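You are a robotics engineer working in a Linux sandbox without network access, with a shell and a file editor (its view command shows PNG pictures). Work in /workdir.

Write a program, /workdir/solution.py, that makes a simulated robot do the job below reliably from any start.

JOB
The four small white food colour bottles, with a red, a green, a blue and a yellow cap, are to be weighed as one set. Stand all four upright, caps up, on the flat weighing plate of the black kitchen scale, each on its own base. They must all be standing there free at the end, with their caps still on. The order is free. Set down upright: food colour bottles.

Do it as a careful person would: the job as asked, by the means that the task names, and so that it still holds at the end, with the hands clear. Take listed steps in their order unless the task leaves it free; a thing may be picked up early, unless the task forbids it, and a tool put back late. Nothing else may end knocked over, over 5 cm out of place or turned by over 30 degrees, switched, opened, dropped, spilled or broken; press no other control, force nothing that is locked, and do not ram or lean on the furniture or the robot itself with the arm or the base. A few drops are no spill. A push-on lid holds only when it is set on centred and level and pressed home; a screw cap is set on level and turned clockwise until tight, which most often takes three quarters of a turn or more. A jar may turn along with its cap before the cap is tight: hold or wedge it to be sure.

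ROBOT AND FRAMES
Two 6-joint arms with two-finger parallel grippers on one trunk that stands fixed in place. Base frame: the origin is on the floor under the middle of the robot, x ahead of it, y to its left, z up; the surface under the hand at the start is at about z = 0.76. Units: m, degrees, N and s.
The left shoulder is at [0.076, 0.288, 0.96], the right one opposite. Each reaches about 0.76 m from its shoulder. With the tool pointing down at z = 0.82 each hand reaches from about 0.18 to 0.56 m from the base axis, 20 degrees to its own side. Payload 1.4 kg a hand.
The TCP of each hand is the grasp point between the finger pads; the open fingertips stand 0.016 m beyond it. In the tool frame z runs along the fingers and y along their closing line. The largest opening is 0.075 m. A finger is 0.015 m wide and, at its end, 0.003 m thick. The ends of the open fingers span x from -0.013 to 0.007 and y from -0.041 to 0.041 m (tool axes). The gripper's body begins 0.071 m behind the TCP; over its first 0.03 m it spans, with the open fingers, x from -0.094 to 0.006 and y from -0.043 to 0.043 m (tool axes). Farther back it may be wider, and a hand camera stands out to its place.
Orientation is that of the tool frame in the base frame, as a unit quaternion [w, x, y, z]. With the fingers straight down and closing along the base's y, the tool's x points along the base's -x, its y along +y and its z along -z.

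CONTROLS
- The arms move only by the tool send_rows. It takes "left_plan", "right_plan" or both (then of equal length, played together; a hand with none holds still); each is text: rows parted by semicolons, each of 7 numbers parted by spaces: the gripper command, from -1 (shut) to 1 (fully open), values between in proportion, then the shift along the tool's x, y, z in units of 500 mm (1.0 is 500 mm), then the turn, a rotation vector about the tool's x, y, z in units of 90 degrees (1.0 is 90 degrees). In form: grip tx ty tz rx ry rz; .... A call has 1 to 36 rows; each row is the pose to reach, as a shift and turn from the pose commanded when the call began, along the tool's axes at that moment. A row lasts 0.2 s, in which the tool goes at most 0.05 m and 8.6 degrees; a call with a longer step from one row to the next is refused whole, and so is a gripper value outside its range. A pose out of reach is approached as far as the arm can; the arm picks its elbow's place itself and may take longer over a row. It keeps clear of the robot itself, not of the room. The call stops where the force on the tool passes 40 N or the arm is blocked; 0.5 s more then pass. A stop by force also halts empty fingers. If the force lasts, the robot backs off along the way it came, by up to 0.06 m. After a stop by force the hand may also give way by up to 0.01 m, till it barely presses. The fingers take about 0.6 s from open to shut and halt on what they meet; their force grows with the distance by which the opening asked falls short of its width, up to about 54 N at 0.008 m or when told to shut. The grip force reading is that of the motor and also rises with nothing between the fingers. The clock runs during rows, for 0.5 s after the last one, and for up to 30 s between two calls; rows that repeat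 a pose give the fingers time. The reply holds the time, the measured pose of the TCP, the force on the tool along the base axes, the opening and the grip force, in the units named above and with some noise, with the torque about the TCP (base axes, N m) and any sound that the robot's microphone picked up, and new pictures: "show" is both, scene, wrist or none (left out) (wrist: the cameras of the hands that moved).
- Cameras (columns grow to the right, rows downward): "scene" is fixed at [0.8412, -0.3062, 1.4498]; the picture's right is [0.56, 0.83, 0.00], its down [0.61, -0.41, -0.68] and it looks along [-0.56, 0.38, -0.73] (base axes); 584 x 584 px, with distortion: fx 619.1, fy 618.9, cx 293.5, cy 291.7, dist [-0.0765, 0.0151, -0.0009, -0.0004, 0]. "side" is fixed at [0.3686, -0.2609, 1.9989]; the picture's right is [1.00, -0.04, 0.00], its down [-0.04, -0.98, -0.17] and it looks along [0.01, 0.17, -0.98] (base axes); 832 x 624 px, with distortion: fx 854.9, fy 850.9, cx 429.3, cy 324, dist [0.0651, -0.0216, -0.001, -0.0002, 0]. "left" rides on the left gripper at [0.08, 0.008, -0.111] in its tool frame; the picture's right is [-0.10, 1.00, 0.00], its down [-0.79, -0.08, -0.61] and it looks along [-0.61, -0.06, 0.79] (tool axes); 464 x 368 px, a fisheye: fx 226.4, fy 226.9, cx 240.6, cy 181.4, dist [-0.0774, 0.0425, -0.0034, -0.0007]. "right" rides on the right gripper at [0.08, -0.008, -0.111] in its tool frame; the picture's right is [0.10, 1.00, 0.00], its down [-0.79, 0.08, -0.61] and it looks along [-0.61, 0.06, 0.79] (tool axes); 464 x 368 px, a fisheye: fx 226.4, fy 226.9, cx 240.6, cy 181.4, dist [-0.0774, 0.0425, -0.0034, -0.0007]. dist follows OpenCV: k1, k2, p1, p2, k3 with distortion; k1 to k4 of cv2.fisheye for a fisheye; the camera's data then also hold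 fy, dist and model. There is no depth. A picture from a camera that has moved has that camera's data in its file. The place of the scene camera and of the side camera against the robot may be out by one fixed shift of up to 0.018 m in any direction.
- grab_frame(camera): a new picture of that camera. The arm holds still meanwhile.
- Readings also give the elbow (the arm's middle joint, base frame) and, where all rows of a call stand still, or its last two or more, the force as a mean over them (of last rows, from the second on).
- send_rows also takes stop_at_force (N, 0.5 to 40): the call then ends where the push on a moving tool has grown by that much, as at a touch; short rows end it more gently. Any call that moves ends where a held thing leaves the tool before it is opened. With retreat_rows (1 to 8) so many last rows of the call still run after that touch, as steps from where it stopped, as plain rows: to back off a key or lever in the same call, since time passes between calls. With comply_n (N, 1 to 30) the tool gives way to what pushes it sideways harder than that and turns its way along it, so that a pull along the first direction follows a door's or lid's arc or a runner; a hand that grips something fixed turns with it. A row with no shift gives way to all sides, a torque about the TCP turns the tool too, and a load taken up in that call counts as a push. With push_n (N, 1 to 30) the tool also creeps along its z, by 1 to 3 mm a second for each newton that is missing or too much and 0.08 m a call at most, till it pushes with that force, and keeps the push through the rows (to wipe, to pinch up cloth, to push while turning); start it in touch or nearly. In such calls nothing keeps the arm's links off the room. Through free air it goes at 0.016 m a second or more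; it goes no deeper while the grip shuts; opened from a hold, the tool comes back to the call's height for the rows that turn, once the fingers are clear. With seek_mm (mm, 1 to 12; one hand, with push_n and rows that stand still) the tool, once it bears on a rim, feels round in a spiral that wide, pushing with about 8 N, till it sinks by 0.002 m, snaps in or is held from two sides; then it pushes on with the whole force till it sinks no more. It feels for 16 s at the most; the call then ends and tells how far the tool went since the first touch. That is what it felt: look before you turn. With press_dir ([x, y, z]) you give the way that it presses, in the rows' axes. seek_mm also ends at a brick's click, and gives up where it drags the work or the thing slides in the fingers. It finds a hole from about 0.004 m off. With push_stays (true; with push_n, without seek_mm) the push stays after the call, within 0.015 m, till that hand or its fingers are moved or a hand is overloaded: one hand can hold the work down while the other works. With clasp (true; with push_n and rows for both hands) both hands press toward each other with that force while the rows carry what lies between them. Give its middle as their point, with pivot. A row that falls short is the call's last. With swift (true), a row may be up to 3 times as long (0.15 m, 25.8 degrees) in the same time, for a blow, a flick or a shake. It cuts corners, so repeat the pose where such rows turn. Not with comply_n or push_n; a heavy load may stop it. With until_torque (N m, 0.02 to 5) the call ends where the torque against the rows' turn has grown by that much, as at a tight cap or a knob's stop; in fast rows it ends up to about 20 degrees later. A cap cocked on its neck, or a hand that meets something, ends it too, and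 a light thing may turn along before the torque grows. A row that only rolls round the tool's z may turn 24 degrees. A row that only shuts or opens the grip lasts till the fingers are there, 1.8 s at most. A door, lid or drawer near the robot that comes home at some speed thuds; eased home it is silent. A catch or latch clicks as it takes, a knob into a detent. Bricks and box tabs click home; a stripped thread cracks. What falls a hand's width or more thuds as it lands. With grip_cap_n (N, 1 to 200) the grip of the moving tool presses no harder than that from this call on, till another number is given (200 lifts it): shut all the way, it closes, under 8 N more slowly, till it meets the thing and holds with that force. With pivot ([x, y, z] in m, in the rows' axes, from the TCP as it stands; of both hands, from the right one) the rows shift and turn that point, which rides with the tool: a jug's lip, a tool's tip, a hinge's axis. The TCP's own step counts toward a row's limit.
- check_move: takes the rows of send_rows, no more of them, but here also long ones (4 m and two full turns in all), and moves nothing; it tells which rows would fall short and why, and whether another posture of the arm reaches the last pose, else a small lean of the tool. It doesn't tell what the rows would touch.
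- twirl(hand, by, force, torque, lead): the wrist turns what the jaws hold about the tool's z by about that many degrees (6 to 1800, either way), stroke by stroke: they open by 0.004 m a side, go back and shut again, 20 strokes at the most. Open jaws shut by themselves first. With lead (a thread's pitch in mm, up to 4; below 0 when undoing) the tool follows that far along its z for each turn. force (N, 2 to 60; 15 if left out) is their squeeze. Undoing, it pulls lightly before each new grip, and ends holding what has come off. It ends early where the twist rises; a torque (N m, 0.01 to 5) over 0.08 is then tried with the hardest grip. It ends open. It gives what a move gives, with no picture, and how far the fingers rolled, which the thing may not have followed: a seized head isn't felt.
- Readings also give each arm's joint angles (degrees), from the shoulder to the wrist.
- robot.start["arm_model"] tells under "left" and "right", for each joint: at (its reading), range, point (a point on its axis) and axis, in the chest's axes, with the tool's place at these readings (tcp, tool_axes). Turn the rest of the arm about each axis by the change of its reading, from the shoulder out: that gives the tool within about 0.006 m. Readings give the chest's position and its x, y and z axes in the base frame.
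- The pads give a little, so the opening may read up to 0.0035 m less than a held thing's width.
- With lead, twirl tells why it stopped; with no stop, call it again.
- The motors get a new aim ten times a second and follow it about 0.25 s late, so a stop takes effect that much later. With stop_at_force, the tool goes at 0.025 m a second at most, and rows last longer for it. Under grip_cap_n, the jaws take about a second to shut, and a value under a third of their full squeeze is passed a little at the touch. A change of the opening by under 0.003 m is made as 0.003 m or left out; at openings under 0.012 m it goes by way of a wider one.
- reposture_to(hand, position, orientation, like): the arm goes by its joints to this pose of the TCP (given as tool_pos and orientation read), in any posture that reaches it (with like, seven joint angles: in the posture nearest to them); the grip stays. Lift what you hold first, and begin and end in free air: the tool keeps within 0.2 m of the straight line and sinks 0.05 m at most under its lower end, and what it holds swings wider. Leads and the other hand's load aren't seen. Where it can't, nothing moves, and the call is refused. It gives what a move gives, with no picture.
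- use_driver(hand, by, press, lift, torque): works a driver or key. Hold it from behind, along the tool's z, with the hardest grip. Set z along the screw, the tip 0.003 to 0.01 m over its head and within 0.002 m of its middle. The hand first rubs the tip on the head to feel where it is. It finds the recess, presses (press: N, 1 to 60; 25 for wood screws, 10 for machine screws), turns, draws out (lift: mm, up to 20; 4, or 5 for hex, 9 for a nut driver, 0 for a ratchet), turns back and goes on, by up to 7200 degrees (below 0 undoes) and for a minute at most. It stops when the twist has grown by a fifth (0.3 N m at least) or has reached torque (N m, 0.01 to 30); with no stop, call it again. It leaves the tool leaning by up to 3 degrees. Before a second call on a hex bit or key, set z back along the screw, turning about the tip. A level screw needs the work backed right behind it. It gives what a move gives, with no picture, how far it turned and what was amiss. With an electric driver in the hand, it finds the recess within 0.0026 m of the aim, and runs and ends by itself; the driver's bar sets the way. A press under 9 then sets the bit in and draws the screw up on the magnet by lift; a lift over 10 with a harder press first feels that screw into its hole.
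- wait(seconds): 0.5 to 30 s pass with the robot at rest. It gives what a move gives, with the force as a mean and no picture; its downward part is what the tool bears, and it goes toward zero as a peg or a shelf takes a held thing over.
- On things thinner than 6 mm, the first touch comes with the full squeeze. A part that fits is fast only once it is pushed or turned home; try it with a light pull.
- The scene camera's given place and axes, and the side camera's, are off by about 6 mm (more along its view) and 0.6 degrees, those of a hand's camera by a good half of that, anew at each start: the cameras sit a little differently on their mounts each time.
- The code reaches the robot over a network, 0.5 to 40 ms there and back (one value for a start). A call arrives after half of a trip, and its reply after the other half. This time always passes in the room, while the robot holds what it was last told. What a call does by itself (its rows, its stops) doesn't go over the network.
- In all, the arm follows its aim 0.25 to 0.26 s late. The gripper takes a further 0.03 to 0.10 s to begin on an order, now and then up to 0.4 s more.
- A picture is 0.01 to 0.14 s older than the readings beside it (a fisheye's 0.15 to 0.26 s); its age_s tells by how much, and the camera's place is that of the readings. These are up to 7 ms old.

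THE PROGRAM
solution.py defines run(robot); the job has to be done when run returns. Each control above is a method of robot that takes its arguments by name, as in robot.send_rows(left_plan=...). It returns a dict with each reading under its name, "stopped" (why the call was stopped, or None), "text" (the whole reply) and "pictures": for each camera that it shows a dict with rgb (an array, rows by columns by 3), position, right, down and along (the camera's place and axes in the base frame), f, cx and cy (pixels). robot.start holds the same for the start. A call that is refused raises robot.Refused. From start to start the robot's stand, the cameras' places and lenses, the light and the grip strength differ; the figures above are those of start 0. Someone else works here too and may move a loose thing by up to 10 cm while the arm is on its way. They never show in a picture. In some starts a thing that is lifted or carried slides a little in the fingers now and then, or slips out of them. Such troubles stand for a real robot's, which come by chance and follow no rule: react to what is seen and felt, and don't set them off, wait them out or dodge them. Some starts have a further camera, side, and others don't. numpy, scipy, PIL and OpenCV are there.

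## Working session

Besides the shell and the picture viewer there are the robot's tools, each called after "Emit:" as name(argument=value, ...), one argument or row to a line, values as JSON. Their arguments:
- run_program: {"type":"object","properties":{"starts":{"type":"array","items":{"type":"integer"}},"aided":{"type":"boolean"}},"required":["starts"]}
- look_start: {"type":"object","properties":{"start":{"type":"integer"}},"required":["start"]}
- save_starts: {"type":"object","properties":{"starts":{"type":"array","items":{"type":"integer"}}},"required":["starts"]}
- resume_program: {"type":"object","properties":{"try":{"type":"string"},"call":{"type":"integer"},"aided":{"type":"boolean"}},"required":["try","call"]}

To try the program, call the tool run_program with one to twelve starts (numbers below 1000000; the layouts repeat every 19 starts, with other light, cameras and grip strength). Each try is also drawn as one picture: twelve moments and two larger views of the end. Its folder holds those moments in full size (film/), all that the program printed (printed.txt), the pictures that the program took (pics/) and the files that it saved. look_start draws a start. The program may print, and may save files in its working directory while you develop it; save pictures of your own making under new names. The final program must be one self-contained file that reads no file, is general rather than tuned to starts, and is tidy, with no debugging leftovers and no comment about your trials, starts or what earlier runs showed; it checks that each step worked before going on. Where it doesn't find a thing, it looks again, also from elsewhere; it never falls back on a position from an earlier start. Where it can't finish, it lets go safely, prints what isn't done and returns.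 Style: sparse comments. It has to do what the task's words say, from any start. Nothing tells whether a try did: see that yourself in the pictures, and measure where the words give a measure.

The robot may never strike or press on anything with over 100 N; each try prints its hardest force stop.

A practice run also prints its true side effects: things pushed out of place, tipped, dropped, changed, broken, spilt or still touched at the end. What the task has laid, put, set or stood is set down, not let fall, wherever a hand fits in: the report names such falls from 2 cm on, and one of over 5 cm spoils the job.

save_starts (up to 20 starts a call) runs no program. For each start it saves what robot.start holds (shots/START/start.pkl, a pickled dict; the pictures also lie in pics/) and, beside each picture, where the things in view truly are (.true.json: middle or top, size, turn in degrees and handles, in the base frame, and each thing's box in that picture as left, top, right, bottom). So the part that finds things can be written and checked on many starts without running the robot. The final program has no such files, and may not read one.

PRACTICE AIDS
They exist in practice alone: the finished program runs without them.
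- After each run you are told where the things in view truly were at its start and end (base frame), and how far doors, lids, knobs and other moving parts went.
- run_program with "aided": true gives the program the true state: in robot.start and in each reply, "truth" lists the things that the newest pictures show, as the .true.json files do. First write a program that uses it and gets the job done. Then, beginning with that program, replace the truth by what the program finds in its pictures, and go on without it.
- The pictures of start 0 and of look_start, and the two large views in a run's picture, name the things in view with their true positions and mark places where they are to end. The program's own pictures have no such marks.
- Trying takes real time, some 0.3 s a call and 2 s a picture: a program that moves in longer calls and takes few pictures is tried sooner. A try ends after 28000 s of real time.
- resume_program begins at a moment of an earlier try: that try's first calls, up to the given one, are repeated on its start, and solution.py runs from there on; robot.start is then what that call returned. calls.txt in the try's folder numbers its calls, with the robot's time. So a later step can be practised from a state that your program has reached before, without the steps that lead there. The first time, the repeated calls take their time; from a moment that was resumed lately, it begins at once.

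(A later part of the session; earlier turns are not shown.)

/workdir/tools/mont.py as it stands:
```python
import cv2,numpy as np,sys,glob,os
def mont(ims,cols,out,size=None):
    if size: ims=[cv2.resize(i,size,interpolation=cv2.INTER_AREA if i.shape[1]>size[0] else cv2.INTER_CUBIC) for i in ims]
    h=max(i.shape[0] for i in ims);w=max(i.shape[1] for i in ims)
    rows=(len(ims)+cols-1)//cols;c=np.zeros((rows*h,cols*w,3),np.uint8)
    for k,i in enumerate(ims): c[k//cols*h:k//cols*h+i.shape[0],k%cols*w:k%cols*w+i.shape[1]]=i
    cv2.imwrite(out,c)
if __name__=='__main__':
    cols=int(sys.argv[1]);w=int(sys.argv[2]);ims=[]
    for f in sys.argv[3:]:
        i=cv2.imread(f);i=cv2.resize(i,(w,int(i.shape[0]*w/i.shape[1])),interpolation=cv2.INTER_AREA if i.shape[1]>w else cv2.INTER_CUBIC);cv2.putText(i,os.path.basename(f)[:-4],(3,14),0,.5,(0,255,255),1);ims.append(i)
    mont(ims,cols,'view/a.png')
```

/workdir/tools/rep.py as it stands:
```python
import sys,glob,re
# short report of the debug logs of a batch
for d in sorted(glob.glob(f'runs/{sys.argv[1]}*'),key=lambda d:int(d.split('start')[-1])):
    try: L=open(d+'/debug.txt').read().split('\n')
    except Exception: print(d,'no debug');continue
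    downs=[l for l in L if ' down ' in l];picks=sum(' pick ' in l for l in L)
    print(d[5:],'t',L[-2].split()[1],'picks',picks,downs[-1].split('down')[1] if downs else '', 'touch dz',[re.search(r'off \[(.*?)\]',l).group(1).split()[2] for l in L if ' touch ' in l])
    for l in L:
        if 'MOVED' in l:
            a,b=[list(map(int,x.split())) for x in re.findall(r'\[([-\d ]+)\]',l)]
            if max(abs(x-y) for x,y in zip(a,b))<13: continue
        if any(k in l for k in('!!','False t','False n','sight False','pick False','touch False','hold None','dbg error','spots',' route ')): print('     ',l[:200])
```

Emit:
run_program(
  starts=[108,109,110,111,112,113,114,115,116,117],
)

```text
start 108: the program ran to its end; ended at 160 s after 141 calls; force stops 0; side effects: none; picture: runs/017_start108/film.png
truly, at the start (base frame, m): red food colour bottle middle [0.31, 0.04, 0.801], turned -90.0 degrees; kitchen scale pan top [0.418, -0.16, 0.778], turned -90.0 degrees; green food colour bottle middle [0.44, 0.08, 0.801], turned -90.0 degrees; blue food colour bottle middle [0.58, 0.04, 0.801], turned -90.0 degrees; yellow food colour bottle middle [0.58, -0.07, 0.801], turned -90.0 degrees; lid middle [0.31, 0.04, 0.838], turned -90.0 degrees; lid middle [0.44, 0.08, 0.838], turned -90.0 degrees; kitchen scale tare button middle [0.314, -0.215, 0.779], slid to -0.0 (shut 0.0, open 0.002); kitchen scale middle [0.4, -0.16, 0.769], turned -90.0 degrees; lid middle [0.58, 0.04, 0.838], turned -90.0 degrees; lid middle [0.58, -0.07, 0.838], turned -90.0 degrees; sponge middle [0.66, -0.22, 0.776]
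truly, at the end (base frame, m): red food colour bottle middle [0.388, -0.122, 0.819], turned -147.0 degrees; kitchen scale pan top [0.418, -0.16, 0.778], turned -90.0 degrees; green food colour bottle middle [0.387, -0.194, 0.819], turned -89.0 degrees; blue food colour bottle middle [0.454, -0.194, 0.819], turned -93.0 degrees; yellow food colour bottle middle [0.455, -0.123, 0.819], turned -120.0 degrees; lid middle [0.387, -0.194, 0.856], turned -89.0 degrees; kitchen scale tare button middle [0.314, -0.215, 0.779], slid to -0.0 (shut 0.0, open 0.002); lid middle [0.454, -0.194, 0.856], turned -93.0 degrees; lid middle [0.388, -0.122, 0.856], turned -147.0 degrees; lid middle [0.455, -0.123, 0.856], turned -120.0 degrees; kitchen scale middle [0.4, -0.16, 0.769], turned -90.0 degrees; clamshell lid middle [0.533, 0.675, 1.026], turned to 180.0 degrees (shut 0.0, open 180.0)
truly, parts that move: kitchen scale tare button slides from 0 (shut) to 2 (open) mm: -0 at the start, -0 to -0 on the way, -0 at the end; clamshell lid turns from 0 (shut) to 180 (open) degrees: 180 at the start, 180 to 180 on the way, 180 at the end; dial turns from 0 (shut) to 355 (open) degrees: 0 at the start, 0 to 0 on the way, 0 at the end; white mixer whisk turns from 0 (shut) to 360 (open) degrees: 0 at the start, 0 to 0 on the way, 0 at the end; white mixer planetary hub turns from 0 (shut) to 360 (open) degrees: -0 at the start, -0 to -0 on the way, -0 at the end
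Done: all four bottles stand on the weighing plate.

start 109: the program ran to its end; ended at 155 s after 140 calls; force stops 0; side effects: none; picture: runs/017_start109/film.png
truly, at the start (base frame, m): red food colour bottle middle [0.31, 0.04, 0.801], turned -90.0 degrees; kitchen scale pan top [0.418, -0.16, 0.778], turned -90.0 degrees; green food colour bottle middle [0.44, 0.08, 0.801], turned -90.0 degrees; blue food colour bottle middle [0.58, 0.04, 0.801], turned -90.0 degrees; yellow food colour bottle middle [0.58, -0.07, 0.801], turned -90.0 degrees; lid middle [0.31, 0.04, 0.838], turned -90.0 degrees; kitchen scale tare button middle [0.314, -0.215, 0.779], slid to -0.0 (shut 0.0, open 0.002); kitchen scale middle [0.4, -0.16, 0.769], turned -90.0 degrees; lid middle [0.44, 0.08, 0.838], turned -90.0 degrees; lid middle [0.58, -0.07, 0.838], turned -90.0 degrees; lid middle [0.58, 0.04, 0.838], turned -90.0 degrees; sponge middle [0.66, -0.22, 0.776]; dial middle [0.749, -0.055, 0.808], turned to 0.0 degrees (shut 0.0, open 355.0)
truly, at the end (base frame, m): red food colour bottle middle [0.384, -0.126, 0.819], turned -100.0 degrees; kitchen scale pan top [0.418, -0.16, 0.778], turned -90.0 degrees; green food colour bottle middle [0.385, -0.198, 0.819], turned -86.0 degrees; blue food colour bottle middle [0.462, -0.193, 0.819], turned -93.0 degrees; yellow food colour bottle middle [0.456, -0.122, 0.819], turned -103.0 degrees; lid middle [0.385, -0.198, 0.856], turned -86.0 degrees; kitchen scale tare button middle [0.314, -0.215, 0.779], slid to -0.0 (shut 0.0, open 0.002); lid middle [0.384, -0.126, 0.856], turned -100.0 degrees; lid middle [0.462, -0.193, 0.856], turned -93.0 degrees; lid middle [0.456, -0.122, 0.856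], turned -103.0 degrees; kitchen scale middle [0.4, -0.16, 0.769], turned -90.0 degrees
truly, parts that move: kitchen scale tare button slides from 0 (shut) to 2 (open) mm: -0 at the start, -0 to -0 on the way, -0 at the end; dial turns from 0 (shut) to 355 (open) degrees: 0 at the start, 0 to 0 on the way, 0 at the end; clamshell lid turns from 0 (shut) to 180 (open) degrees: 180 at the start, 180 to 180 on the way, 180 at the end; white mixer head turns from 0 (shut) to 52 (open) degrees: -0 at the start, -0 to -0 on the way, -0 at the end; white mixer planetary hub turns from 0 (shut) to 360 (open) degrees: -0 at the start, -0 to -0 on the way, -0 at the end
Done: all four bottles stand on the weighing plate.

start 110: the program ran to its end; ended at 163 s after 146 calls; force stops 0; side effects: none; picture: runs/017_start110/film.png
truly, at the start (base frame, m): red food colour bottle middle [0.31, 0.04, 0.801], turned -90.0 degrees; kitchen scale pan top [0.418, -0.16, 0.778], turned -90.0 degrees; green food colour bottle middle [0.44, 0.08, 0.801], turned -90.0 degrees; blue food colour bottle middle [0.58, 0.04, 0.801], turned -90.0 degrees; yellow food colour bottle middle [0.58, -0.07, 0.801], turned -90.0 degrees; lid middle [0.31, 0.04, 0.838], turned -90.0 degrees; lid middle [0.44, 0.08, 0.838], turned -90.0 degrees; kitchen scale tare button middle [0.314, -0.215, 0.779], slid to -0.0 (shut 0.0, open 0.002); kitchen scale middle [0.4, -0.16, 0.769], turned -90.0 degrees; lid middle [0.58, 0.04, 0.838], turned -90.0 degrees; lid middle [0.58, -0.07, 0.838], turned -90.0 degrees; sponge middle [0.66, -0.22, 0.776]; dial middle [0.749, -0.055, 0.808], turned to 0.0 degrees (shut 0.0, open 355.0)
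truly, at the end (base frame, m): red food colour bottle middle [0.381, -0.126, 0.819], turned -127.0 degrees; kitchen scale pan top [0.418, -0.16, 0.778], turned -90.0 degrees; green food colour bottle middle [0.382, -0.197, 0.819], turned -90.0 degrees; blue food colour bottle middle [0.466, -0.194, 0.819], turned -95.0 degrees; yellow food colour bottle middle [0.454, -0.128, 0.819], turned -101.0 degrees; lid middle [0.382, -0.197, 0.856], turned -90.0 degrees; kitchen scale tare button middle [0.314, -0.215, 0.779], slid to -0.0 (shut 0.0, open 0.002); lid middle [0.381, -0.126, 0.856], turned -127.0 degrees; lid middle [0.466, -0.194, 0.856], turned -95.0 degrees; lid middle [0.454, -0.128, 0.856], turned -101.0 degrees; kitchen scale middle [0.4, -0.16, 0.769], turned -90.0 degrees; clamshell lid middle [0.533, 0.675, 1.026], turned to 180.0 degrees (shut 0.0, open 180.0)
truly, parts that move: kitchen scale tare button slides from 0 (shut) to 2 (open) mm: -0 at the start, -0 to -0 on the way, -0 at the end; dial turns from 0 (shut) to 355 (open) degrees: 0 at the start, 0 to 0 on the way, 0 at the end; clamshell lid turns from 0 (shut) to 180 (open) degrees: 180 at the start, 180 to 180 on the way, 180 at the end; white mixer whisk turns from 0 (shut) to 360 (open) degrees: 0 at the start, 0 to 0 on the way, 0 at the end; white mixer planetary hub turns from 0 (shut) to 360 (open) degrees: -0 at the start, -0 to -0 on the way, -0 at the end
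Done: all four bottles stand on the weighing plate.

start 111: the program ran to its end; ended at 154 s after 141 calls; force stops 0; side effects: none; picture: runs/017_start111/film.png
truly, at the start (base frame, m): red food colour bottle middle [0.31, 0.04, 0.801], turned -90.0 degrees; kitchen scale pan top [0.418, -0.16, 0.778], turned -90.0 degrees; green food colour bottle middle [0.44, 0.08, 0.801], turned -90.0 degrees; blue food colour bottle middle [0.58, 0.04, 0.801], turned -90.0 degrees; yellow food colour bottle middle [0.58, -0.07, 0.801], turned -90.0 degrees; lid middle [0.31, 0.04, 0.838], turned -90.0 degrees; lid middle [0.44, 0.08, 0.838], turned -90.0 degrees; kitchen scale tare button middle [0.314, -0.215, 0.779], slid to -0.0 (shut 0.0, open 0.002); kitchen scale middle [0.4, -0.16, 0.769], turned -90.0 degrees; lid middle [0.58, 0.04, 0.838], turned -90.0 degrees; lid middle [0.58, -0.07, 0.838], turned -90.0 degrees; sponge middle [0.66, -0.22, 0.776]
truly, at the end (base frame, m): red food colour bottle middle [0.385, -0.125, 0.819], turned -85.0 degrees; kitchen scale pan top [0.418, -0.16, 0.778], turned -90.0 degrees; green food colour bottle middle [0.385, -0.195, 0.819], turned -88.0 degrees; blue food colour bottle middle [0.458, -0.195, 0.819], turned -94.0 degrees; yellow food colour bottle middle [0.461, -0.12, 0.819], turned -60.0 degrees; lid middle [0.385, -0.195, 0.856], turned -88.0 degrees; kitchen scale tare button middle [0.314, -0.215, 0.779], slid to -0.0 (shut 0.0, open 0.002); lid middle [0.385, -0.125, 0.856], turned -85.0 degrees; lid middle [0.458, -0.195, 0.856], turned -94.0 degrees; kitchen scale middle [0.4, -0.16, 0.769], turned -90.0 degrees; lid middle [0.461, -0.12, 0.856], turned -60.0 degrees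; clamshell lid middle [0.533, 0.675, 1.026], turned to 180.0 degrees (shut 0.0, open 180.0)
truly, parts that move: kitchen scale tare button slides from 0 (shut) to 2 (open) mm: -0 at the start, -0 to -0 on the way, -0 at the end; clamshell lid turns from 0 (shut) to 180 (open) degrees: 180 at the start, 180 to 180 on the way, 180 at the end; dial turns from 0 (shut) to 355 (open) degrees: 0 at the start, 0 to 0 on the way, 0 at the end; white mixer planetary hub turns from 0 (shut) to 360 (open) degrees: -0 at the start, -0 to -0 on the way, -0 at the end
Done: all four bottles stand on the weighing plate.

start 112: the program ran to its end; ended at 159 s after 145 calls; force stops 0; side effects: none; picture: runs/017_start112/film.png
truly, at the start (base frame, m): red food colour bottle middle [0.31, 0.04, 0.801], turned -90.0 degrees; kitchen scale pan top [0.418, -0.16, 0.778], turned -90.0 degrees; green food colour bottle middle [0.44, 0.08, 0.801], turned -90.0 degrees; blue food colour bottle middle [0.58, 0.04, 0.801], turned -90.0 degrees; yellow food colour bottle middle [0.58, -0.07, 0.801], turned -90.0 degrees; lid middle [0.31, 0.04, 0.838], turned -90.0 degrees; kitchen scale tare button middle [0.314, -0.215, 0.779], slid to -0.0 (shut 0.0, open 0.002); kitchen scale middle [0.4, -0.16, 0.769], turned -90.0 degrees; lid middle [0.44, 0.08, 0.838], turned -90.0 degrees; lid middle [0.58, -0.07, 0.838], turned -90.0 degrees; lid middle [0.58, 0.04, 0.838], turned -90.0 degrees; sponge middle [0.66, -0.22, 0.776]
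truly, at the end (base frame, m): red food colour bottle middle [0.396, -0.117, 0.819], turned -130.0 degrees; kitchen scale pan top [0.418, -0.16, 0.778], turned -90.0 degrees; green food colour bottle middle [0.459, -0.124, 0.819], turned -79.0 degrees; blue food colour bottle middle [0.459, -0.19, 0.819], turned -94.0 degrees; yellow food colour bottle middle [0.396, -0.194, 0.819], turned -96.0 degrees; lid middle [0.396, -0.194, 0.856], turned -96.0 degrees; kitchen scale tare button middle [0.314, -0.215, 0.779], slid to -0.0 (shut 0.0, open 0.002); lid middle [0.459, -0.19, 0.856], turned -94.0 degrees; lid middle [0.396, -0.117, 0.856], turned -130.0 degrees; kitchen scale middle [0.4, -0.16, 0.769], turned -90.0 degrees; lid middle [0.459, -0.124, 0.856], turned -79.0 degrees; clamshell lid middle [0.534, 0.675, 1.026], turned to 180.0 degrees (shut 0.0, open 180.0)
truly, parts that move: kitchen scale tare button slides from 0 (shut) to 2 (open) mm: -0 at the start, -0 to -0 on the way, -0 at the end; clamshell lid turns from 0 (shut) to 180 (open) degrees: 180 at the start, 180 to 180 on the way, 180 at the end; dial turns from 0 (shut) to 355 (open) degrees: 0 at the start, 0 to 0 on the way, 0 at the end; white mixer planetary hub turns from 0 (shut) to 360 (open) degrees: -0 at the start, -0 to -0 on the way, -0 at the end; white mixer whisk turns from 0 (shut) to 360 (open) degrees: 0 at the start, 0 to 0 on the way, 0 at the end
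Done: all four bottles stand on the weighing plate.

start 113: the program ran to its end; ended at 152 s after 139 calls; force stops 0; side effects: none; picture: runs/017_start113/film.png
truly, at the start (base frame, m): red food colour bottle middle [0.31, 0.04, 0.801], turned -90.0 degrees; kitchen scale pan top [0.418, -0.16, 0.778], turned -90.0 degrees; green food colour bottle middle [0.44, 0.08, 0.801], turned -90.0 degrees; blue food colour bottle middle [0.58, 0.04, 0.801], turned -90.0 degrees; yellow food colour bottle middle [0.58, -0.07, 0.801], turned -90.0 degrees; lid middle [0.31, 0.04, 0.838], turned -90.0 degrees; kitchen scale tare button middle [0.314, -0.215, 0.779], slid to -0.0 (shut 0.0, open 0.002); kitchen scale middle [0.4, -0.16, 0.769], turned -90.0 degrees; lid middle [0.44, 0.08, 0.838], turned -90.0 degrees; lid middle [0.58, -0.07, 0.838], turned -90.0 degrees; lid middle [0.58, 0.04, 0.838], turned -90.0 degrees; sponge middle [0.66, -0.22, 0.776]
truly, at the end (base frame, m): red food colour bottle middle [0.386, -0.119, 0.819], turned -70.0 degrees; kitchen scale pan top [0.418, -0.16, 0.778], turned -90.0 degrees; green food colour bottle middle [0.387, -0.191, 0.819], turned -88.0 degrees; blue food colour bottle middle [0.461, -0.194, 0.819], turned -93.0 degrees; yellow food colour bottle middle [0.46, -0.123, 0.819], turned -102.0 degrees; lid middle [0.387, -0.191, 0.856], turned -88.0 degrees; kitchen scale tare button middle [0.314, -0.215, 0.779], slid to -0.0 (shut 0.0, open 0.002); lid middle [0.461, -0.194, 0.856], turned -93.0 degrees; lid middle [0.386, -0.119, 0.856], turned -70.0 degrees; kitchen scale middle [0.4, -0.16, 0.769], turned -90.0 degrees; lid middle [0.46, -0.123, 0.856], turned -102.0 degrees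; clamshell lid middle [0.533, 0.675, 1.026], turned to 180.0 degrees (shut 0.0, open 180.0)
truly, parts that move: kitchen scale tare button slides from 0 (shut) to 2 (open) mm: -0 at the start, -0 to -0 on the way, -0 at the end; clamshell lid turns from 0 (shut) to 180 (open) degrees: 180 at the start, 180 to 180 on the way, 180 at the end; dial turns from 0 (shut) to 355 (open) degrees: 0 at the start, 0 to 0 on the way, 0 at the end; white mixer planetary hub turns from 0 (shut) to 360 (open) degrees: -0 at the start, -0 to -0 on the way, -0 at the end
Done: all four bottles stand on the weighing plate.

start 114: the program ran to its end; ended at 188 s after 169 calls; force stops 0; side effects: none; picture: runs/017_start114/film.png
truly, at the start (base frame, m): red food colour bottle middle [0.36, 0.04, 0.801], turned -90.0 degrees; kitchen scale pan top [0.468, -0.16, 0.778], turned -90.0 degrees; green food colour bottle middle [0.49, 0.08, 0.801], turned -90.0 degrees; blue food colour bottle middle [0.63, 0.04, 0.801], turned -90.0 degrees; yellow food colour bottle middle [0.63, -0.07, 0.801], turned -90.0 degrees; lid middle [0.36, 0.04, 0.838], turned -90.0 degrees; lid middle [0.49, 0.08, 0.838], turned -90.0 degrees; kitchen scale tare button middle [0.364, -0.215, 0.779], slid to -0.0 (shut 0.0, open 0.002); kitchen scale middle [0.45, -0.16, 0.769], turned -90.0 degrees; lid middle [0.63, 0.04, 0.838], turned -90.0 degrees; lid middle [0.63, -0.07, 0.838], turned -90.0 degrees
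truly, at the end (base frame, m): red food colour bottle middle [0.441, -0.124, 0.819], turned -138.0 degrees; kitchen scale pan top [0.468, -0.16, 0.778], turned -90.0 degrees; green food colour bottle middle [0.434, -0.197, 0.819], turned -102.0 degrees; blue food colour bottle middle [0.506, -0.126, 0.819], turned -120.0 degrees; yellow food colour bottle middle [0.515, -0.194, 0.819], turned -80.0 degrees; lid middle [0.434, -0.197, 0.856], turned -102.0 degrees; kitchen scale tare button middle [0.364, -0.215, 0.779], slid to -0.0 (shut 0.0, open 0.002); lid middle [0.441, -0.124, 0.856], turned -138.0 degrees; lid middle [0.515, -0.194, 0.856], turned -80.0 degrees; kitchen scale middle [0.45, -0.16, 0.769], turned -90.0 degrees; lid middle [0.506, -0.126, 0.856], turned -120.0 degrees
truly, parts that move: kitchen scale tare button slides from 0 (shut) to 2 (open) mm: -0 at the start, -0 to -0 on the way, -0 at the end; dial turns from 0 (shut) to 355 (open) degrees: 0 at the start, 0 to 0 on the way, 0 at the end; white mixer planetary hub turns from 0 (shut) to 360 (open) degrees: -0 at the start, -0 to -0 on the way, -0 at the end; white mixer whisk turns from 0 (shut) to 360 (open) degrees: 0 at the start, 0 to 0 on the way, 0 at the end
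Done: all four bottles stand on the weighing plate.

start 115: the program ran to its end; ended at 150 s after 140 calls; force stops 0; side effects: none; picture: runs/017_start115/film.png
truly, at the start (base frame, m): red food colour bottle middle [0.26, -0.01, 0.801], turned -90.0 degrees; kitchen scale pan top [0.368, -0.21, 0.778], turned -90.0 degrees; green food colour bottle middle [0.39, 0.03, 0.801], turned -90.0 degrees; blue food colour bottle middle [0.53, -0.01, 0.801], turned -90.0 degrees; yellow food colour bottle middle [0.53, -0.12, 0.801], turned -90.0 degrees; lid middle [0.26, -0.01, 0.838], turned -90.0 degrees; lid middle [0.39, 0.03, 0.838], turned -90.0 degrees; kitchen scale tare button middle [0.264, -0.265, 0.779], slid to -0.0 (shut 0.0, open 0.002); kitchen scale middle [0.35, -0.21, 0.769], turned -90.0 degrees; lid middle [0.53, -0.01, 0.838], turned -90.0 degrees; lid middle [0.53, -0.12, 0.838], turned -90.0 degrees; sponge middle [0.61, -0.27, 0.776]
truly, at the end (base frame, m): red food colour bottle middle [0.332, -0.176, 0.819], turned -139.0 degrees; kitchen scale pan top [0.368, -0.21, 0.778], turned -90.0 degrees; green food colour bottle middle [0.328, -0.248, 0.819], turned -111.0 degrees; blue food colour bottle middle [0.406, -0.248, 0.819], turned -99.0 degrees; yellow food colour bottle middle [0.404, -0.171, 0.819], turned -90.0 degrees; lid middle [0.328, -0.248, 0.856], turned -111.0 degrees; lid middle [0.332, -0.176, 0.856], turned -139.0 degrees; lid middle [0.406, -0.248, 0.856], turned -99.0 degrees; kitchen scale tare button middle [0.264, -0.265, 0.779], slid to -0.0 (shut 0.0, open 0.002); lid middle [0.404, -0.171, 0.856], turned -90.0 degrees; kitchen scale middle [0.35, -0.21, 0.769], turned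 -90.0 degrees; clamshell lid middle [0.484, 0.625, 1.026], turned to 180.0 degrees (shut 0.0, open 180.0); paper gift bag middle [0.49, 0.631, 0.894]; piping template sheet middle [0.507, 0.634, 0.897], its own corners [[0.472, 0.717, 0.76], [0.539, 0.55, 0.76], [0.531, 0.547, 1.036], [0.464, 0.714, 1.036]], 15% lying open; sponge middle [0.61, -0.27, 0.776]
truly, parts that move: kitchen scale tare button slides from 0 (shut) to 2 (open) mm: -0 at the start, -0 to -0 on the way, -0 at the end; clamshell lid turns from 0 (shut) to 180 (open) degrees: 180 at the start, 180 to 180 on the way, 180 at the end; dial turns from 0 (shut) to 355 (open) degrees: 0 at the start, 0 to 0 on the way, 0 at the end; white mixer planetary hub turns from 0 (shut) to 360 (open) degrees: -0 at the start, -0 to -0 on the way, -0 at the end; white mixer whisk turns from 0 (shut) to 360 (open) degrees: 0 at the start, 0 to 0 on the way, 0 at the end
Done: all four bottles stand on the weighing plate.

start 116: the program ran to its end; ended at 157 s after 140 calls; force stops 0; side effects: none; picture: runs/017_start116/film.png
truly, at the start (base frame, m): red food colour bottle middle [0.31, 0.04, 0.801], turned -90.0 degrees; kitchen scale pan top [0.418, -0.16, 0.778], turned -90.0 degrees; green food colour bottle middle [0.44, 0.08, 0.801], turned -90.0 degrees; blue food colour bottle middle [0.58, 0.04, 0.801], turned -90.0 degrees; yellow food colour bottle middle [0.58, -0.07, 0.801], turned -90.0 degrees; lid middle [0.31, 0.04, 0.838], turned -90.0 degrees; lid middle [0.44, 0.08, 0.838], turned -90.0 degrees; kitchen scale tare button middle [0.314, -0.215, 0.779], slid to -0.0 (shut 0.0, open 0.002); kitchen scale middle [0.4, -0.16, 0.769], turned -90.0 degrees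; lid middle [0.58, -0.07, 0.838], turned -90.0 degrees; lid middle [0.58, 0.04, 0.838], turned -90.0 degrees; sponge middle [0.66, -0.22, 0.776]; dial middle [0.749, -0.055, 0.808], turned to 0.0 degrees (shut 0.0, open 355.0); kitchen timer middle [0.749, -0.055, 0.777], turned -90.0 degrees
truly, at the end (base frame, m): red food colour bottle middle [0.388, -0.123, 0.819], turned -100.0 degrees; kitchen scale pan top [0.418, -0.16, 0.778], turned -90.0 degrees; green food colour bottle middle [0.386, -0.196, 0.819], turned -88.0 degrees; blue food colour bottle middle [0.456, -0.123, 0.819], turned -114.0 degrees; yellow food colour bottle middle [0.462, -0.195, 0.819], turned -84.0 degrees; lid middle [0.386, -0.196, 0.856], turned -88.0 degrees; kitchen scale tare button middle [0.314, -0.215, 0.779], slid to -0.0 (shut 0.0, open 0.002); lid middle [0.388, -0.123, 0.856], turned -100.0 degrees; lid middle [0.462, -0.195, 0.856], turned -84.0 degrees; lid middle [0.456, -0.123, 0.856], turned -114.0 degrees; kitchen scale middle [0.4, -0.16, 0.769], turned -90.0 degrees; clamshell lid middle [0.533, 0.675, 1.026], turned to 180.0 degrees (shut 0.0, open 180.0)
truly, parts that move: kitchen scale tare button slides from 0 (shut) to 2 (open) mm: -0 at the start, -0 to -0 on the way, -0 at the end; dial turns from 0 (shut) to 355 (open) degrees: 0 at the start, 0 to 0 on the way, 0 at the end; clamshell lid turns from 0 (shut) to 180 (open) degrees: 180 at the start, 180 to 180 on the way, 180 at the end; white mixer planetary hub turns from 0 (shut) to 360 (open) degrees: -0 at the start, -0 to -0 on the way, -0 at the end
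Done: all four bottles stand on the weighing plate.

start 117: the program ran to its end; ended at 261 s after 225 calls; force stops 0; side effects: none; picture: runs/017_start117/film.png
truly, at the start (base frame, m): red food colour bottle middle [0.36, 0.04, 0.801], turned -90.0 degrees; kitchen scale pan top [0.468, -0.16, 0.778], turned -90.0 degrees; green food colour bottle middle [0.49, 0.08, 0.801], turned -90.0 degrees; blue food colour bottle middle [0.63, 0.04, 0.801], turned -90.0 degrees; yellow food colour bottle middle [0.63, -0.07, 0.801], turned -90.0 degrees; kitchen scale tare button middle [0.364, -0.215, 0.779], slid to -0.0 (shut 0.0, open 0.002); lid middle [0.36, 0.04, 0.838], turned -90.0 degrees; kitchen scale middle [0.45, -0.16, 0.769], turned -90.0 degrees; lid middle [0.49, 0.08, 0.838], turned -90.0 degrees; lid middle [0.63, -0.07, 0.838], turned -90.0 degrees; lid middle [0.63, 0.04, 0.838], turned -90.0 degrees; sponge middle [0.71, -0.22, 0.776]
truly, at the end (base frame, m): red food colour bottle middle [0.434, -0.195, 0.819], turned -90.0 degrees; kitchen scale pan top [0.468, -0.16, 0.778], turned -90.0 degrees; green food colour bottle middle [0.507, -0.123, 0.819], turned -137.0 degrees; blue food colour bottle middle [0.507, -0.194, 0.819], turned -95.0 degrees; yellow food colour bottle middle [0.442, -0.12, 0.819], turned 144.0 degrees; lid middle [0.434, -0.195, 0.856], turned -90.0 degrees; kitchen scale tare button middle [0.364, -0.215, 0.779], slid to -0.0 (shut 0.0, open 0.002); lid middle [0.442, -0.12, 0.856], turned 144.0 degrees; lid middle [0.507, -0.194, 0.856], turned -95.0 degrees; kitchen scale middle [0.45, -0.16, 0.769], turned -90.0 degrees; lid middle [0.507, -0.123, 0.856], turned -137.0 degrees
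truly, parts that move: kitchen scale tare button slides from 0 (shut) to 2 (open) mm: -0 at the start, -0 to -0 on the way, -0 at the end; dial turns from 0 (shut) to 355 (open) degrees: 0 at the start, 0 to 0 on the way, 0 at the end; white mixer planetary hub turns from 0 (shut) to 360 (open) degrees: -0 at the start, -0 to -0 on the way, -0 at the end
Done: all four bottles stand on the weighing plate.
```

```bash
cd /workdir && python3 tools/rep.py 017; cat runs/017_start117/debug.txt | cut -c1-190
```

```text
017_start108 t 159.8 picks 4  touch dz ['-4', '-1', '-6', '-4']
017_start109 t 154.6 picks 4  touch dz ['-3', '-1', '-3', '-3']
       82  93.7  route [[437, 82, 844], [372, -51, 841], [387, -197, 838]]
017_start110 t 162.6 picks 4  touch dz ['-6', '-1', '-7', '-4']
       85  97.9  route [[445, 95, 848], [381, -44, 846], [396, -196, 843]]
017_start111 t 153.5 picks 4  touch dz ['-3', '0', '-3', '-2']
       18  22.0  route [[580, 37, 843], [483, -63, 839], [458, -199, 835]]
017_start112 t 158.8 picks 4  touch dz ['-3', '-2', '-3', '-2']
       51  59.6  route [[575, -68, 840], [458, -96, 836], [384, -192, 833]]
       92 100.1   !! NOALIGN
017_start113 t 152.3 picks 4  touch dz ['-3', '-1', '-2', '-1']
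       18  23.3  route [[583, 39, 845], [487, -57, 841], [461, -190, 837]]
017_start114 t 188.5 picks 5  touch dz ['-3', '-2', '-5', '0', '-1']
       53  61.9  firm False t54 h46 err[620  40 825] true z/tilt  w0.0307 loose=False fit[10  0  7]
      121 136.3  firm False t35 h53 err[356  34 822] true z/tilt  w0.0304 loose=True fit[13  0 18]
017_start115 t 149.6 picks 4  touch dz ['-4', '-1', '-4', '-3']
017_start116 t 156.8 picks 4  touch dz ['-2', '-2', '-2', '-2']
017_start117 t 261.4 picks 7  touch dz ['1', '-3', '2', '-4', '0', '-3']
       74  81.9 plan yellow right 7.39 t-45 h34 w0.075 spots [ 532 -343  776]L-148 1.0s
       77  86.5 plan yellow right 4.45 t-45 h34 w0.075 spots [ 547 -357  776]L-147 1.9s
       84  99.8   !! STOP stopped in row 6 (right hand): the held thing left the tool; the commanded pose is now the measured one []
       84  99.8  firm False none w0.0043
       88 104.5 plan yellow right 7.37 t-45 h34 w0.075 spots [ 523 -339  776]L-149 1.1s
       91 109.2 plan yellow right 4.41 t-45 h34 w0.075 spots [ 536 -354  776]L-149 1.7s
       99 121.2  route [[534, -328, 835], [534, -328, 855], [472, -327, 858], [410, -325, 861], [410, -325, 841]]
      200 235.6  route [[353, 40, 843], [308, -104, 840], [432, -190, 838]]
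  6   7.4 stock scale [ 454 -166] -2 s0.94 {'scene': [-3, 6]} r[361  29]s1.00 g[491  70]s1.00 b[632  30]s1.00 y[634 -81]s0.88
  6   7.4 plan yellow right 0.09 t42 h33 w0.075 slots [634 -81 801] 0.1s
  9  11.6  sight True yellow offset [-8 15  3] err [625 -66 804] [634 -81 801] s0.87
  9  11.6 plan yellow right 0.09 t42 h33 w0.075 slots [634 -81 801] 0.9s
 11  14.3  sight True yellow offset [-7 11  2] err [626 -70 803] [634 -81 801] s1.00
 14  20.0  pick True t43 h35 err[625 -67 803] true z/tilt  w0.0305 loose=False fit[0 1 0]
 17  22.9  firm True t43 h35 err[618 -70 841] true z/tilt  w0.0305 loose=False fit[0 0 0]
 17  22.9  hold 0.06 [ 506 -203  819]
 19  24.7  firm True t43 h35 err[ 561 -135  843] true z/tilt  w0.0302 loose=False fit[1 0 1]
 21  26.5  firm True t43 h35 err[ 503 -201  841] true z/tilt  w0.0302 loose=False fit[1 0 1]
 23  26.5  align [-6  8  2] [-6  8] s0.73
 33  36.4  touch True off [1 1 1] dz [ 1.3 -2.5 -3.8 -3.8 -2.2  0.1  0.2] t43 h35 err[ 500 -194  822] true z/tilt  w0.0302 loose=False fit[1 0 1]
 39  43.1 stock scale [ 454 -166] -2 s0.94 {'scene': [-3, 6]} r[361  29]s1.00 g[491  70]s1.00 b[632  30]s1.00 y[ 509 -209]s1.00m15
 39  43.1 plan blue right 0.19 t48 h33 w0.075 slots [632  30 801] 0.1s
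 42  47.8  sight True blue offset [-7 12  4] err [624  43 805] [632  31 801] s0.92
 42  47.8 plan blue right 0.17 t48 h33 w0.075 slots [632  31 801] 0.8s
 44  50.3  sight True blue offset [-5 10  4] err [627  41 805] [632  31 801] s1.00
 47  55.6  pick True t48 h33 err[626  42 805] true z/tilt  w0.031 loose=False fit[0 0 0]
 50  58.6  firm True t48 h33 err[622  39 840] true z/tilt  w0.031 loose=False fit[0 0 0]
 50  58.6  hold 0.05 [ 506 -203  819]
 52  61.0  firm True t48 h33 err[560 -77 845] true z/tilt  w0.031 loose=False fit[0 1 0]
 54  63.4  firm True t48 h33 err[ 497 -194  842] true z/tilt  w0.031 loose=False fit[0 0 0]
 57  63.4  align [-6  8  4] [ 0 -1] s0.79
 68  74.8  touch True off [ 6  0 -3] dz [-3.6 -3.9 -4.4 -3.2 -1.8 -0.1  0.4] t48 h33 err[ 505 -195  821] true z/tilt  w0.031 loose=False fit[0 0 0]
 74  81.9 stock scale [ 454 -166] -2 s0.94 {'scene': [-3, 6]} r[361  29]s1.00 g[491  70]s1.00 b[ 512 -209]s1.00m12 y[ 532 -343]Ls0.90
 74  81.9 plan yellow right 7.39 t-45 h34 w0.075 spots [ 532 -343  776]L-148 1.0s
 77  86.5  sight True yellow offset [-10  22   2] err [ 537 -336  778] [ 547 -357  776]L-147 s1.00
 77  86.5 plan yellow right 4.45 t-45 h34 w0.075 spots [ 547 -357  776]L-147 1.9s
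 79  90.2  sight True yellow offset [-10  21   2] err [ 537 -336  778] [ 547 -357  776]L-146 s0.87
 83  97.2  pick True t-44 h33 err[ 538 -337  778] true z/tilt  w0.0305 loose=False fitNone
 84  99.8   !! STOP stopped in row 6 (right hand): the held thing left the tool; the commanded pose is now the measured one []
 84  99.8  firm False none w0.0043
 88 104.5 stock scale [ 454 -166] -2 s0.94 {'scene': [-3, 6]} r[361  29]s1.00 g[491  70]s1.00 b[ 512 -209]s1.00m12 y[ 523 -339]Ls0.89
 88 104.5 plan yellow right 7.37 t-45 h34 w0.075 spots [ 523 -339  776]L-149 1.1s
 91 109.2  sight True yellow offset [-12  21   1] err [ 524 -332  777] [ 536 -354  776]L-149 s1.00
 91 109.2 plan yellow right 4.41 t-45 h34 w0.075 spots [ 536 -354  776]L-149 1.7s
 93 112.6  sight True yellow offset [-9 22  2] err [ 526 -332  778] [ 536 -354  776]L-148 s0.86
 96 118.5  pick True t-45 h34 err[ 527 -332  778] true z/tilt  w0.0302 loose=False fitNone
 99 121.2  firm True t-45 h34 err[ 523 -331  818] true z/tilt  w0.0302 loose=False fitNone
 99 121.2  hold 3.76 [ 420 -340  801]
 99 121.2  route [[534, -328, 835], [534, -328, 855], [472, -327, 858], [410, -325, 861], [410, -325, 841]]
101 123.9  firm True t-45 h34 err[ 495 -324  852] true z/tilt  w0.03 loose=False fitNone
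103 126.3  firm True t-45 h34 err[ 458 -321  858] true z/tilt  w0.03 loose=False fitNone
105 128.7  firm True t-45 h34 err[ 429 -318  865] true z/tilt  w0.03 loose=False fitNone
107 130.9  firm True t-45 h34 err[ 411 -319  849] true z/tilt  w0.03 loose=False fitNone
117 140.2  touch True off [-3  3  2] dz [-4.4 -3.9 -1.6 -0.3 -0.6 -0.6  0.5] t-45 h34 err[ 407 -316  805] true z/tilt  w0.03 loose=False fitNone
123 149.7 stock scale [ 454 -166] -2 s0.94 {'scene': [-3, 6]} r[361  29]s1.00 g[491  70]s1.00 b[ 512 -209]s1.00m12 y[ 411 -329]s0.77
123 149.7 plan green right 0.13 t35 h33 w0.075 slots [491  70 801] 0.1s
127 153.8  sight True green offset [-9 11  4] err [482  81 805] [491  70 801] s0.83
127 153.8 plan green right 0.13 t35 h33 w0.075 slots [491  70 801] 1.1s
129 156.7  sight True green offset [-5  8  5] err [486  78 806] [491  70 801] s0.99
132 162.0  pick True t36 h31 err[484  79 806] true z/tilt  w0.031 loose=False fit[ 0  1 -1]
135 164.9  firm True t36 h31 err[479  74 841] true z/tilt  w0.031 loose=False fit[0 0 0]
135 164.9  hold 0.55 [ 508 -133  819]
137 166.9  firm True t36 h31 err[489 -25 846] true z/tilt  w0.031 loose=False fit[0 0 0]
139 168.9  firm True t36 h31 err[ 500 -124  844] true z/tilt  w0.031 loose=False fit[0 0 0]
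142 168.9  align [-7 12  5] [-1  4] s0.68
153 180.5  touch True off [ 3  1 -4] dz [-4.7 -3.7 -3.7 -3.9 -2.8 -0.3  0.2] t36 h31 err[ 504 -120  820] true z/tilt  w0.031 loose=False fit[0 0 0]
159 187.2 stock scale [ 454 -166] -2 s0.94 {'scene': [-3, 6]} r[361  29]s1.00 g[ 511 -135]s0.99m17 b[ 512 -209]s1.00m12 y[ 411 -329]s0.77
159 187.2 plan yellow right 0.17 t35 h33 w0.075 slots [ 411 -329  801] 0.2s
162 191.7  sight True yellow offset [-7 22  0] err [ 404 -307  801] [ 411 -329  801] s0.78
162 191.7 plan yellow right 0.17 t35 h33 w0.075 slots [ 411 -329  801] 0.9s
164 194.4  sight True yellow offset [-8 20  0] err [ 403 -309  801] [ 411 -329  801] s0.92
167 199.8  pick True t35 h31 err[ 403 -310  801] true z/tilt  w0.0305 loose=False fit[ 0 -1  0]
169 201.6  firm True t35 h31 err[ 398 -310  839] true z/tilt  w0.0305 loose=False fit[0 0 0]
169 201.6  hold 0.30 [ 438 -131  819]
171 203.6  firm True t35 h31 err[ 414 -216  845] true z/tilt  w0.0305 loose=False fit[0 0 0]
173 205.6  firm True t35 h31 err[ 430 -120  847] true z/tilt  w0.0305 loose=False fit[0 0 0]
175 205.6  align [-3 10  0] [ 4 -1] s0.84
183 213.8  touch True off [3 2 0] dz [-13.6  -4.8  -4.   -4.3  -1.4  -0.1   0.1] t35 h31 err[ 438 -118  820] true z/tilt  w0.0305 loose=False fit[0 0 0]
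189 220.9 stock scale [ 454 -166] -2 s0.94 {'scene': [-3, 6]} r[361  29]s1.00 g[ 511 -135]s0.99m17 b[ 512 -209]s1.00m12 y[ 445 -133]s0.82m25
189 220.9 plan red right 0.08 t27 h33 w0.075 slots [361  29 801] 0.3s
192 224.8  sight True red offset [-8 14  3] err [353  43 804] [361  29 801] s0.89
192 224.8 plan red right 0.08 t27 h33 w0.075 slots [361  29 801] 1.0s
194 227.6  sight True red offset [-8 12  4] err [354  40 805] [361  29 801] s1.00
197 232.9  pick True t27 h29 err[353  41 805] true z/tilt  w0.0305 loose=False fit[0 0 0]
200 235.6  firm True t27 h29 err[349  36 846] true z/tilt  w0.0305 loose=False fit[0 0 0]
200 235.6  hold 0.12 [ 436 -201  819]
200 235.6  route [[353, 40, 843], [308, -104, 840], [432, -190, 838]]
202 237.7  firm True t27 h29 err[321 -56 851] true z/tilt  w0.0305 loose=False fit[ 0  0 -1]
204 239.7  firm True t27 h29 err[ 347 -135  851] true z/tilt  w0.0305 loose=False fit[0 1 0]
206 241.7  firm True t27 h29 err[ 429 -189  851] true z/tilt  w0.0305 loose=False fit[0 0 0]
208 241.7  align [-6  6  4] [-2 -4] s0.74
217 251.1  touch True off [-1 -2 -3] dz [-4.2 -4.5 -3.4 -4.4 -1.7 -0.2  0.2] t27 h29 err[ 429 -197  820] true z/tilt  w0.0305 loose=False fit[0 0 0]
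223 257.8 stock scale [ 454 -166] -2 s0.94 {'scene': [-3, 6]} r[ 438 -210]s1.00m13 g[ 511 -135]s0.99m17 b[ 512 -210]s1.00m12 y[ 445 -133]s0.86m24
223 257.8 plan None 0.0s
225 261.4 plan None 0.0s
```

```bash
cd /workdir && ls runs/017_start117/pics | grep png | head -40; sed -n 30,50p runs/017_start117/calls.txt | cut -c1-160; cat tools/pic.py | head -30; cat tools/crop.py
```

```text
000_left.png
000_right.png
000_scene.png
000_side.png
003_scene.png
005_right.png
006_scene.png
008_scene.png
009_right.png
011_right.png
015_right.png
019_right.png
021_right.png
023_right.png
024_scene.png
025_right.png
043_right.png
044_scene.png
046_scene.png
047_right.png
049_right.png
053_right.png
056_right.png
059_right.png
061_right.png
062_scene.png
063_side.png
064_right.png
083_right.png
084_scene.png
086_scene.png
087_right.png
089_right.png
094_right.png
099_right.png
100_scene.png
102_scene.png
103_right.png
105_right.png
109_right.png
30 33.6 s send_rows
31 34.5 s send_rows
32 35.5 s send_rows
33 36.4 s send_rows
34 37.5 s send_rows
35 39.5 s send_rows
36 40.8 s send_rows
37 43.1 s send_rows
38 43.1 s grab_frame
39 43.7 s grab_frame
40 47.8 s send_rows
41 47.8 s grab_frame
42 48.4 s grab_frame
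43 50.3 s send_rows
44 50.3 s grab_frame
45 52.5 s send_rows
46 55.6 s send_rows
47 55.6 s grab_frame
48 57.4 s send_rows
49 58.6 s send_rows
50 58.6 s grab_frame
from lib import *
import os
# pic.py RUN COLS WIDTH n n n ... : montage of the pictures of these calls
R=Replay(sys.argv[1]);want=[int(a) for a in sys.argv[4:]];fs=[]
for s in R:
    if s.n in want and s.i in s.files:
        f=f'view/{s.n}{s.cam}.png';cv2.imwrite(f,cv2.imread(s.files[s.i]));fs.append(f)
os.system(f'python3 tools/mont.py {sys.argv[2]} {sys.argv[3]} '+' '.join(fs))
from lib import *
ims=[]
for run,ns,c in [a.split(':') for a in sys.argv[1:]]:
    R=Replay(run)
    for s in R:
        if str(s.n) in ns.split(',') and s.cam:
            v=R.job.view(s.cam);tr=s.true(c);u=v.project(tr).astype(int)
            im=v.rgb[...,::-1].astype(np.uint8).copy();im=cv2.copyMakeBorder(im,60,60,60,60,0)
            crop=lambda im:cv2.resize(im[u[1]+10:u[1]+110,u[0]+20:u[0]+100],None,fx=3,fy=3,interpolation=cv2.INTER_CUBIC)
            a=crop(im);b=a.copy()
            for f in [f for f in find_bottles(v,c) if norm(f.middle-tr)<.06][:1]:
                for p in v.project(on_bottle(BOTTLE_EDGES[0],f.foot,f.axis,v.eye)): cv2.circle(b,tuple(((p-u+(40,50)+.5)*3-.5).round().astype(int)),1,(0,0,255),-1)
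                cv2.putText(b,f'{f.score:.2f} {mm(f.at(.041)-tr)}',(2,14),0,.5,(0,0,0))
            ims.append(np.vstack([a,b]))
cv2.imwrite('view/a.png',np.hstack(ims))
```

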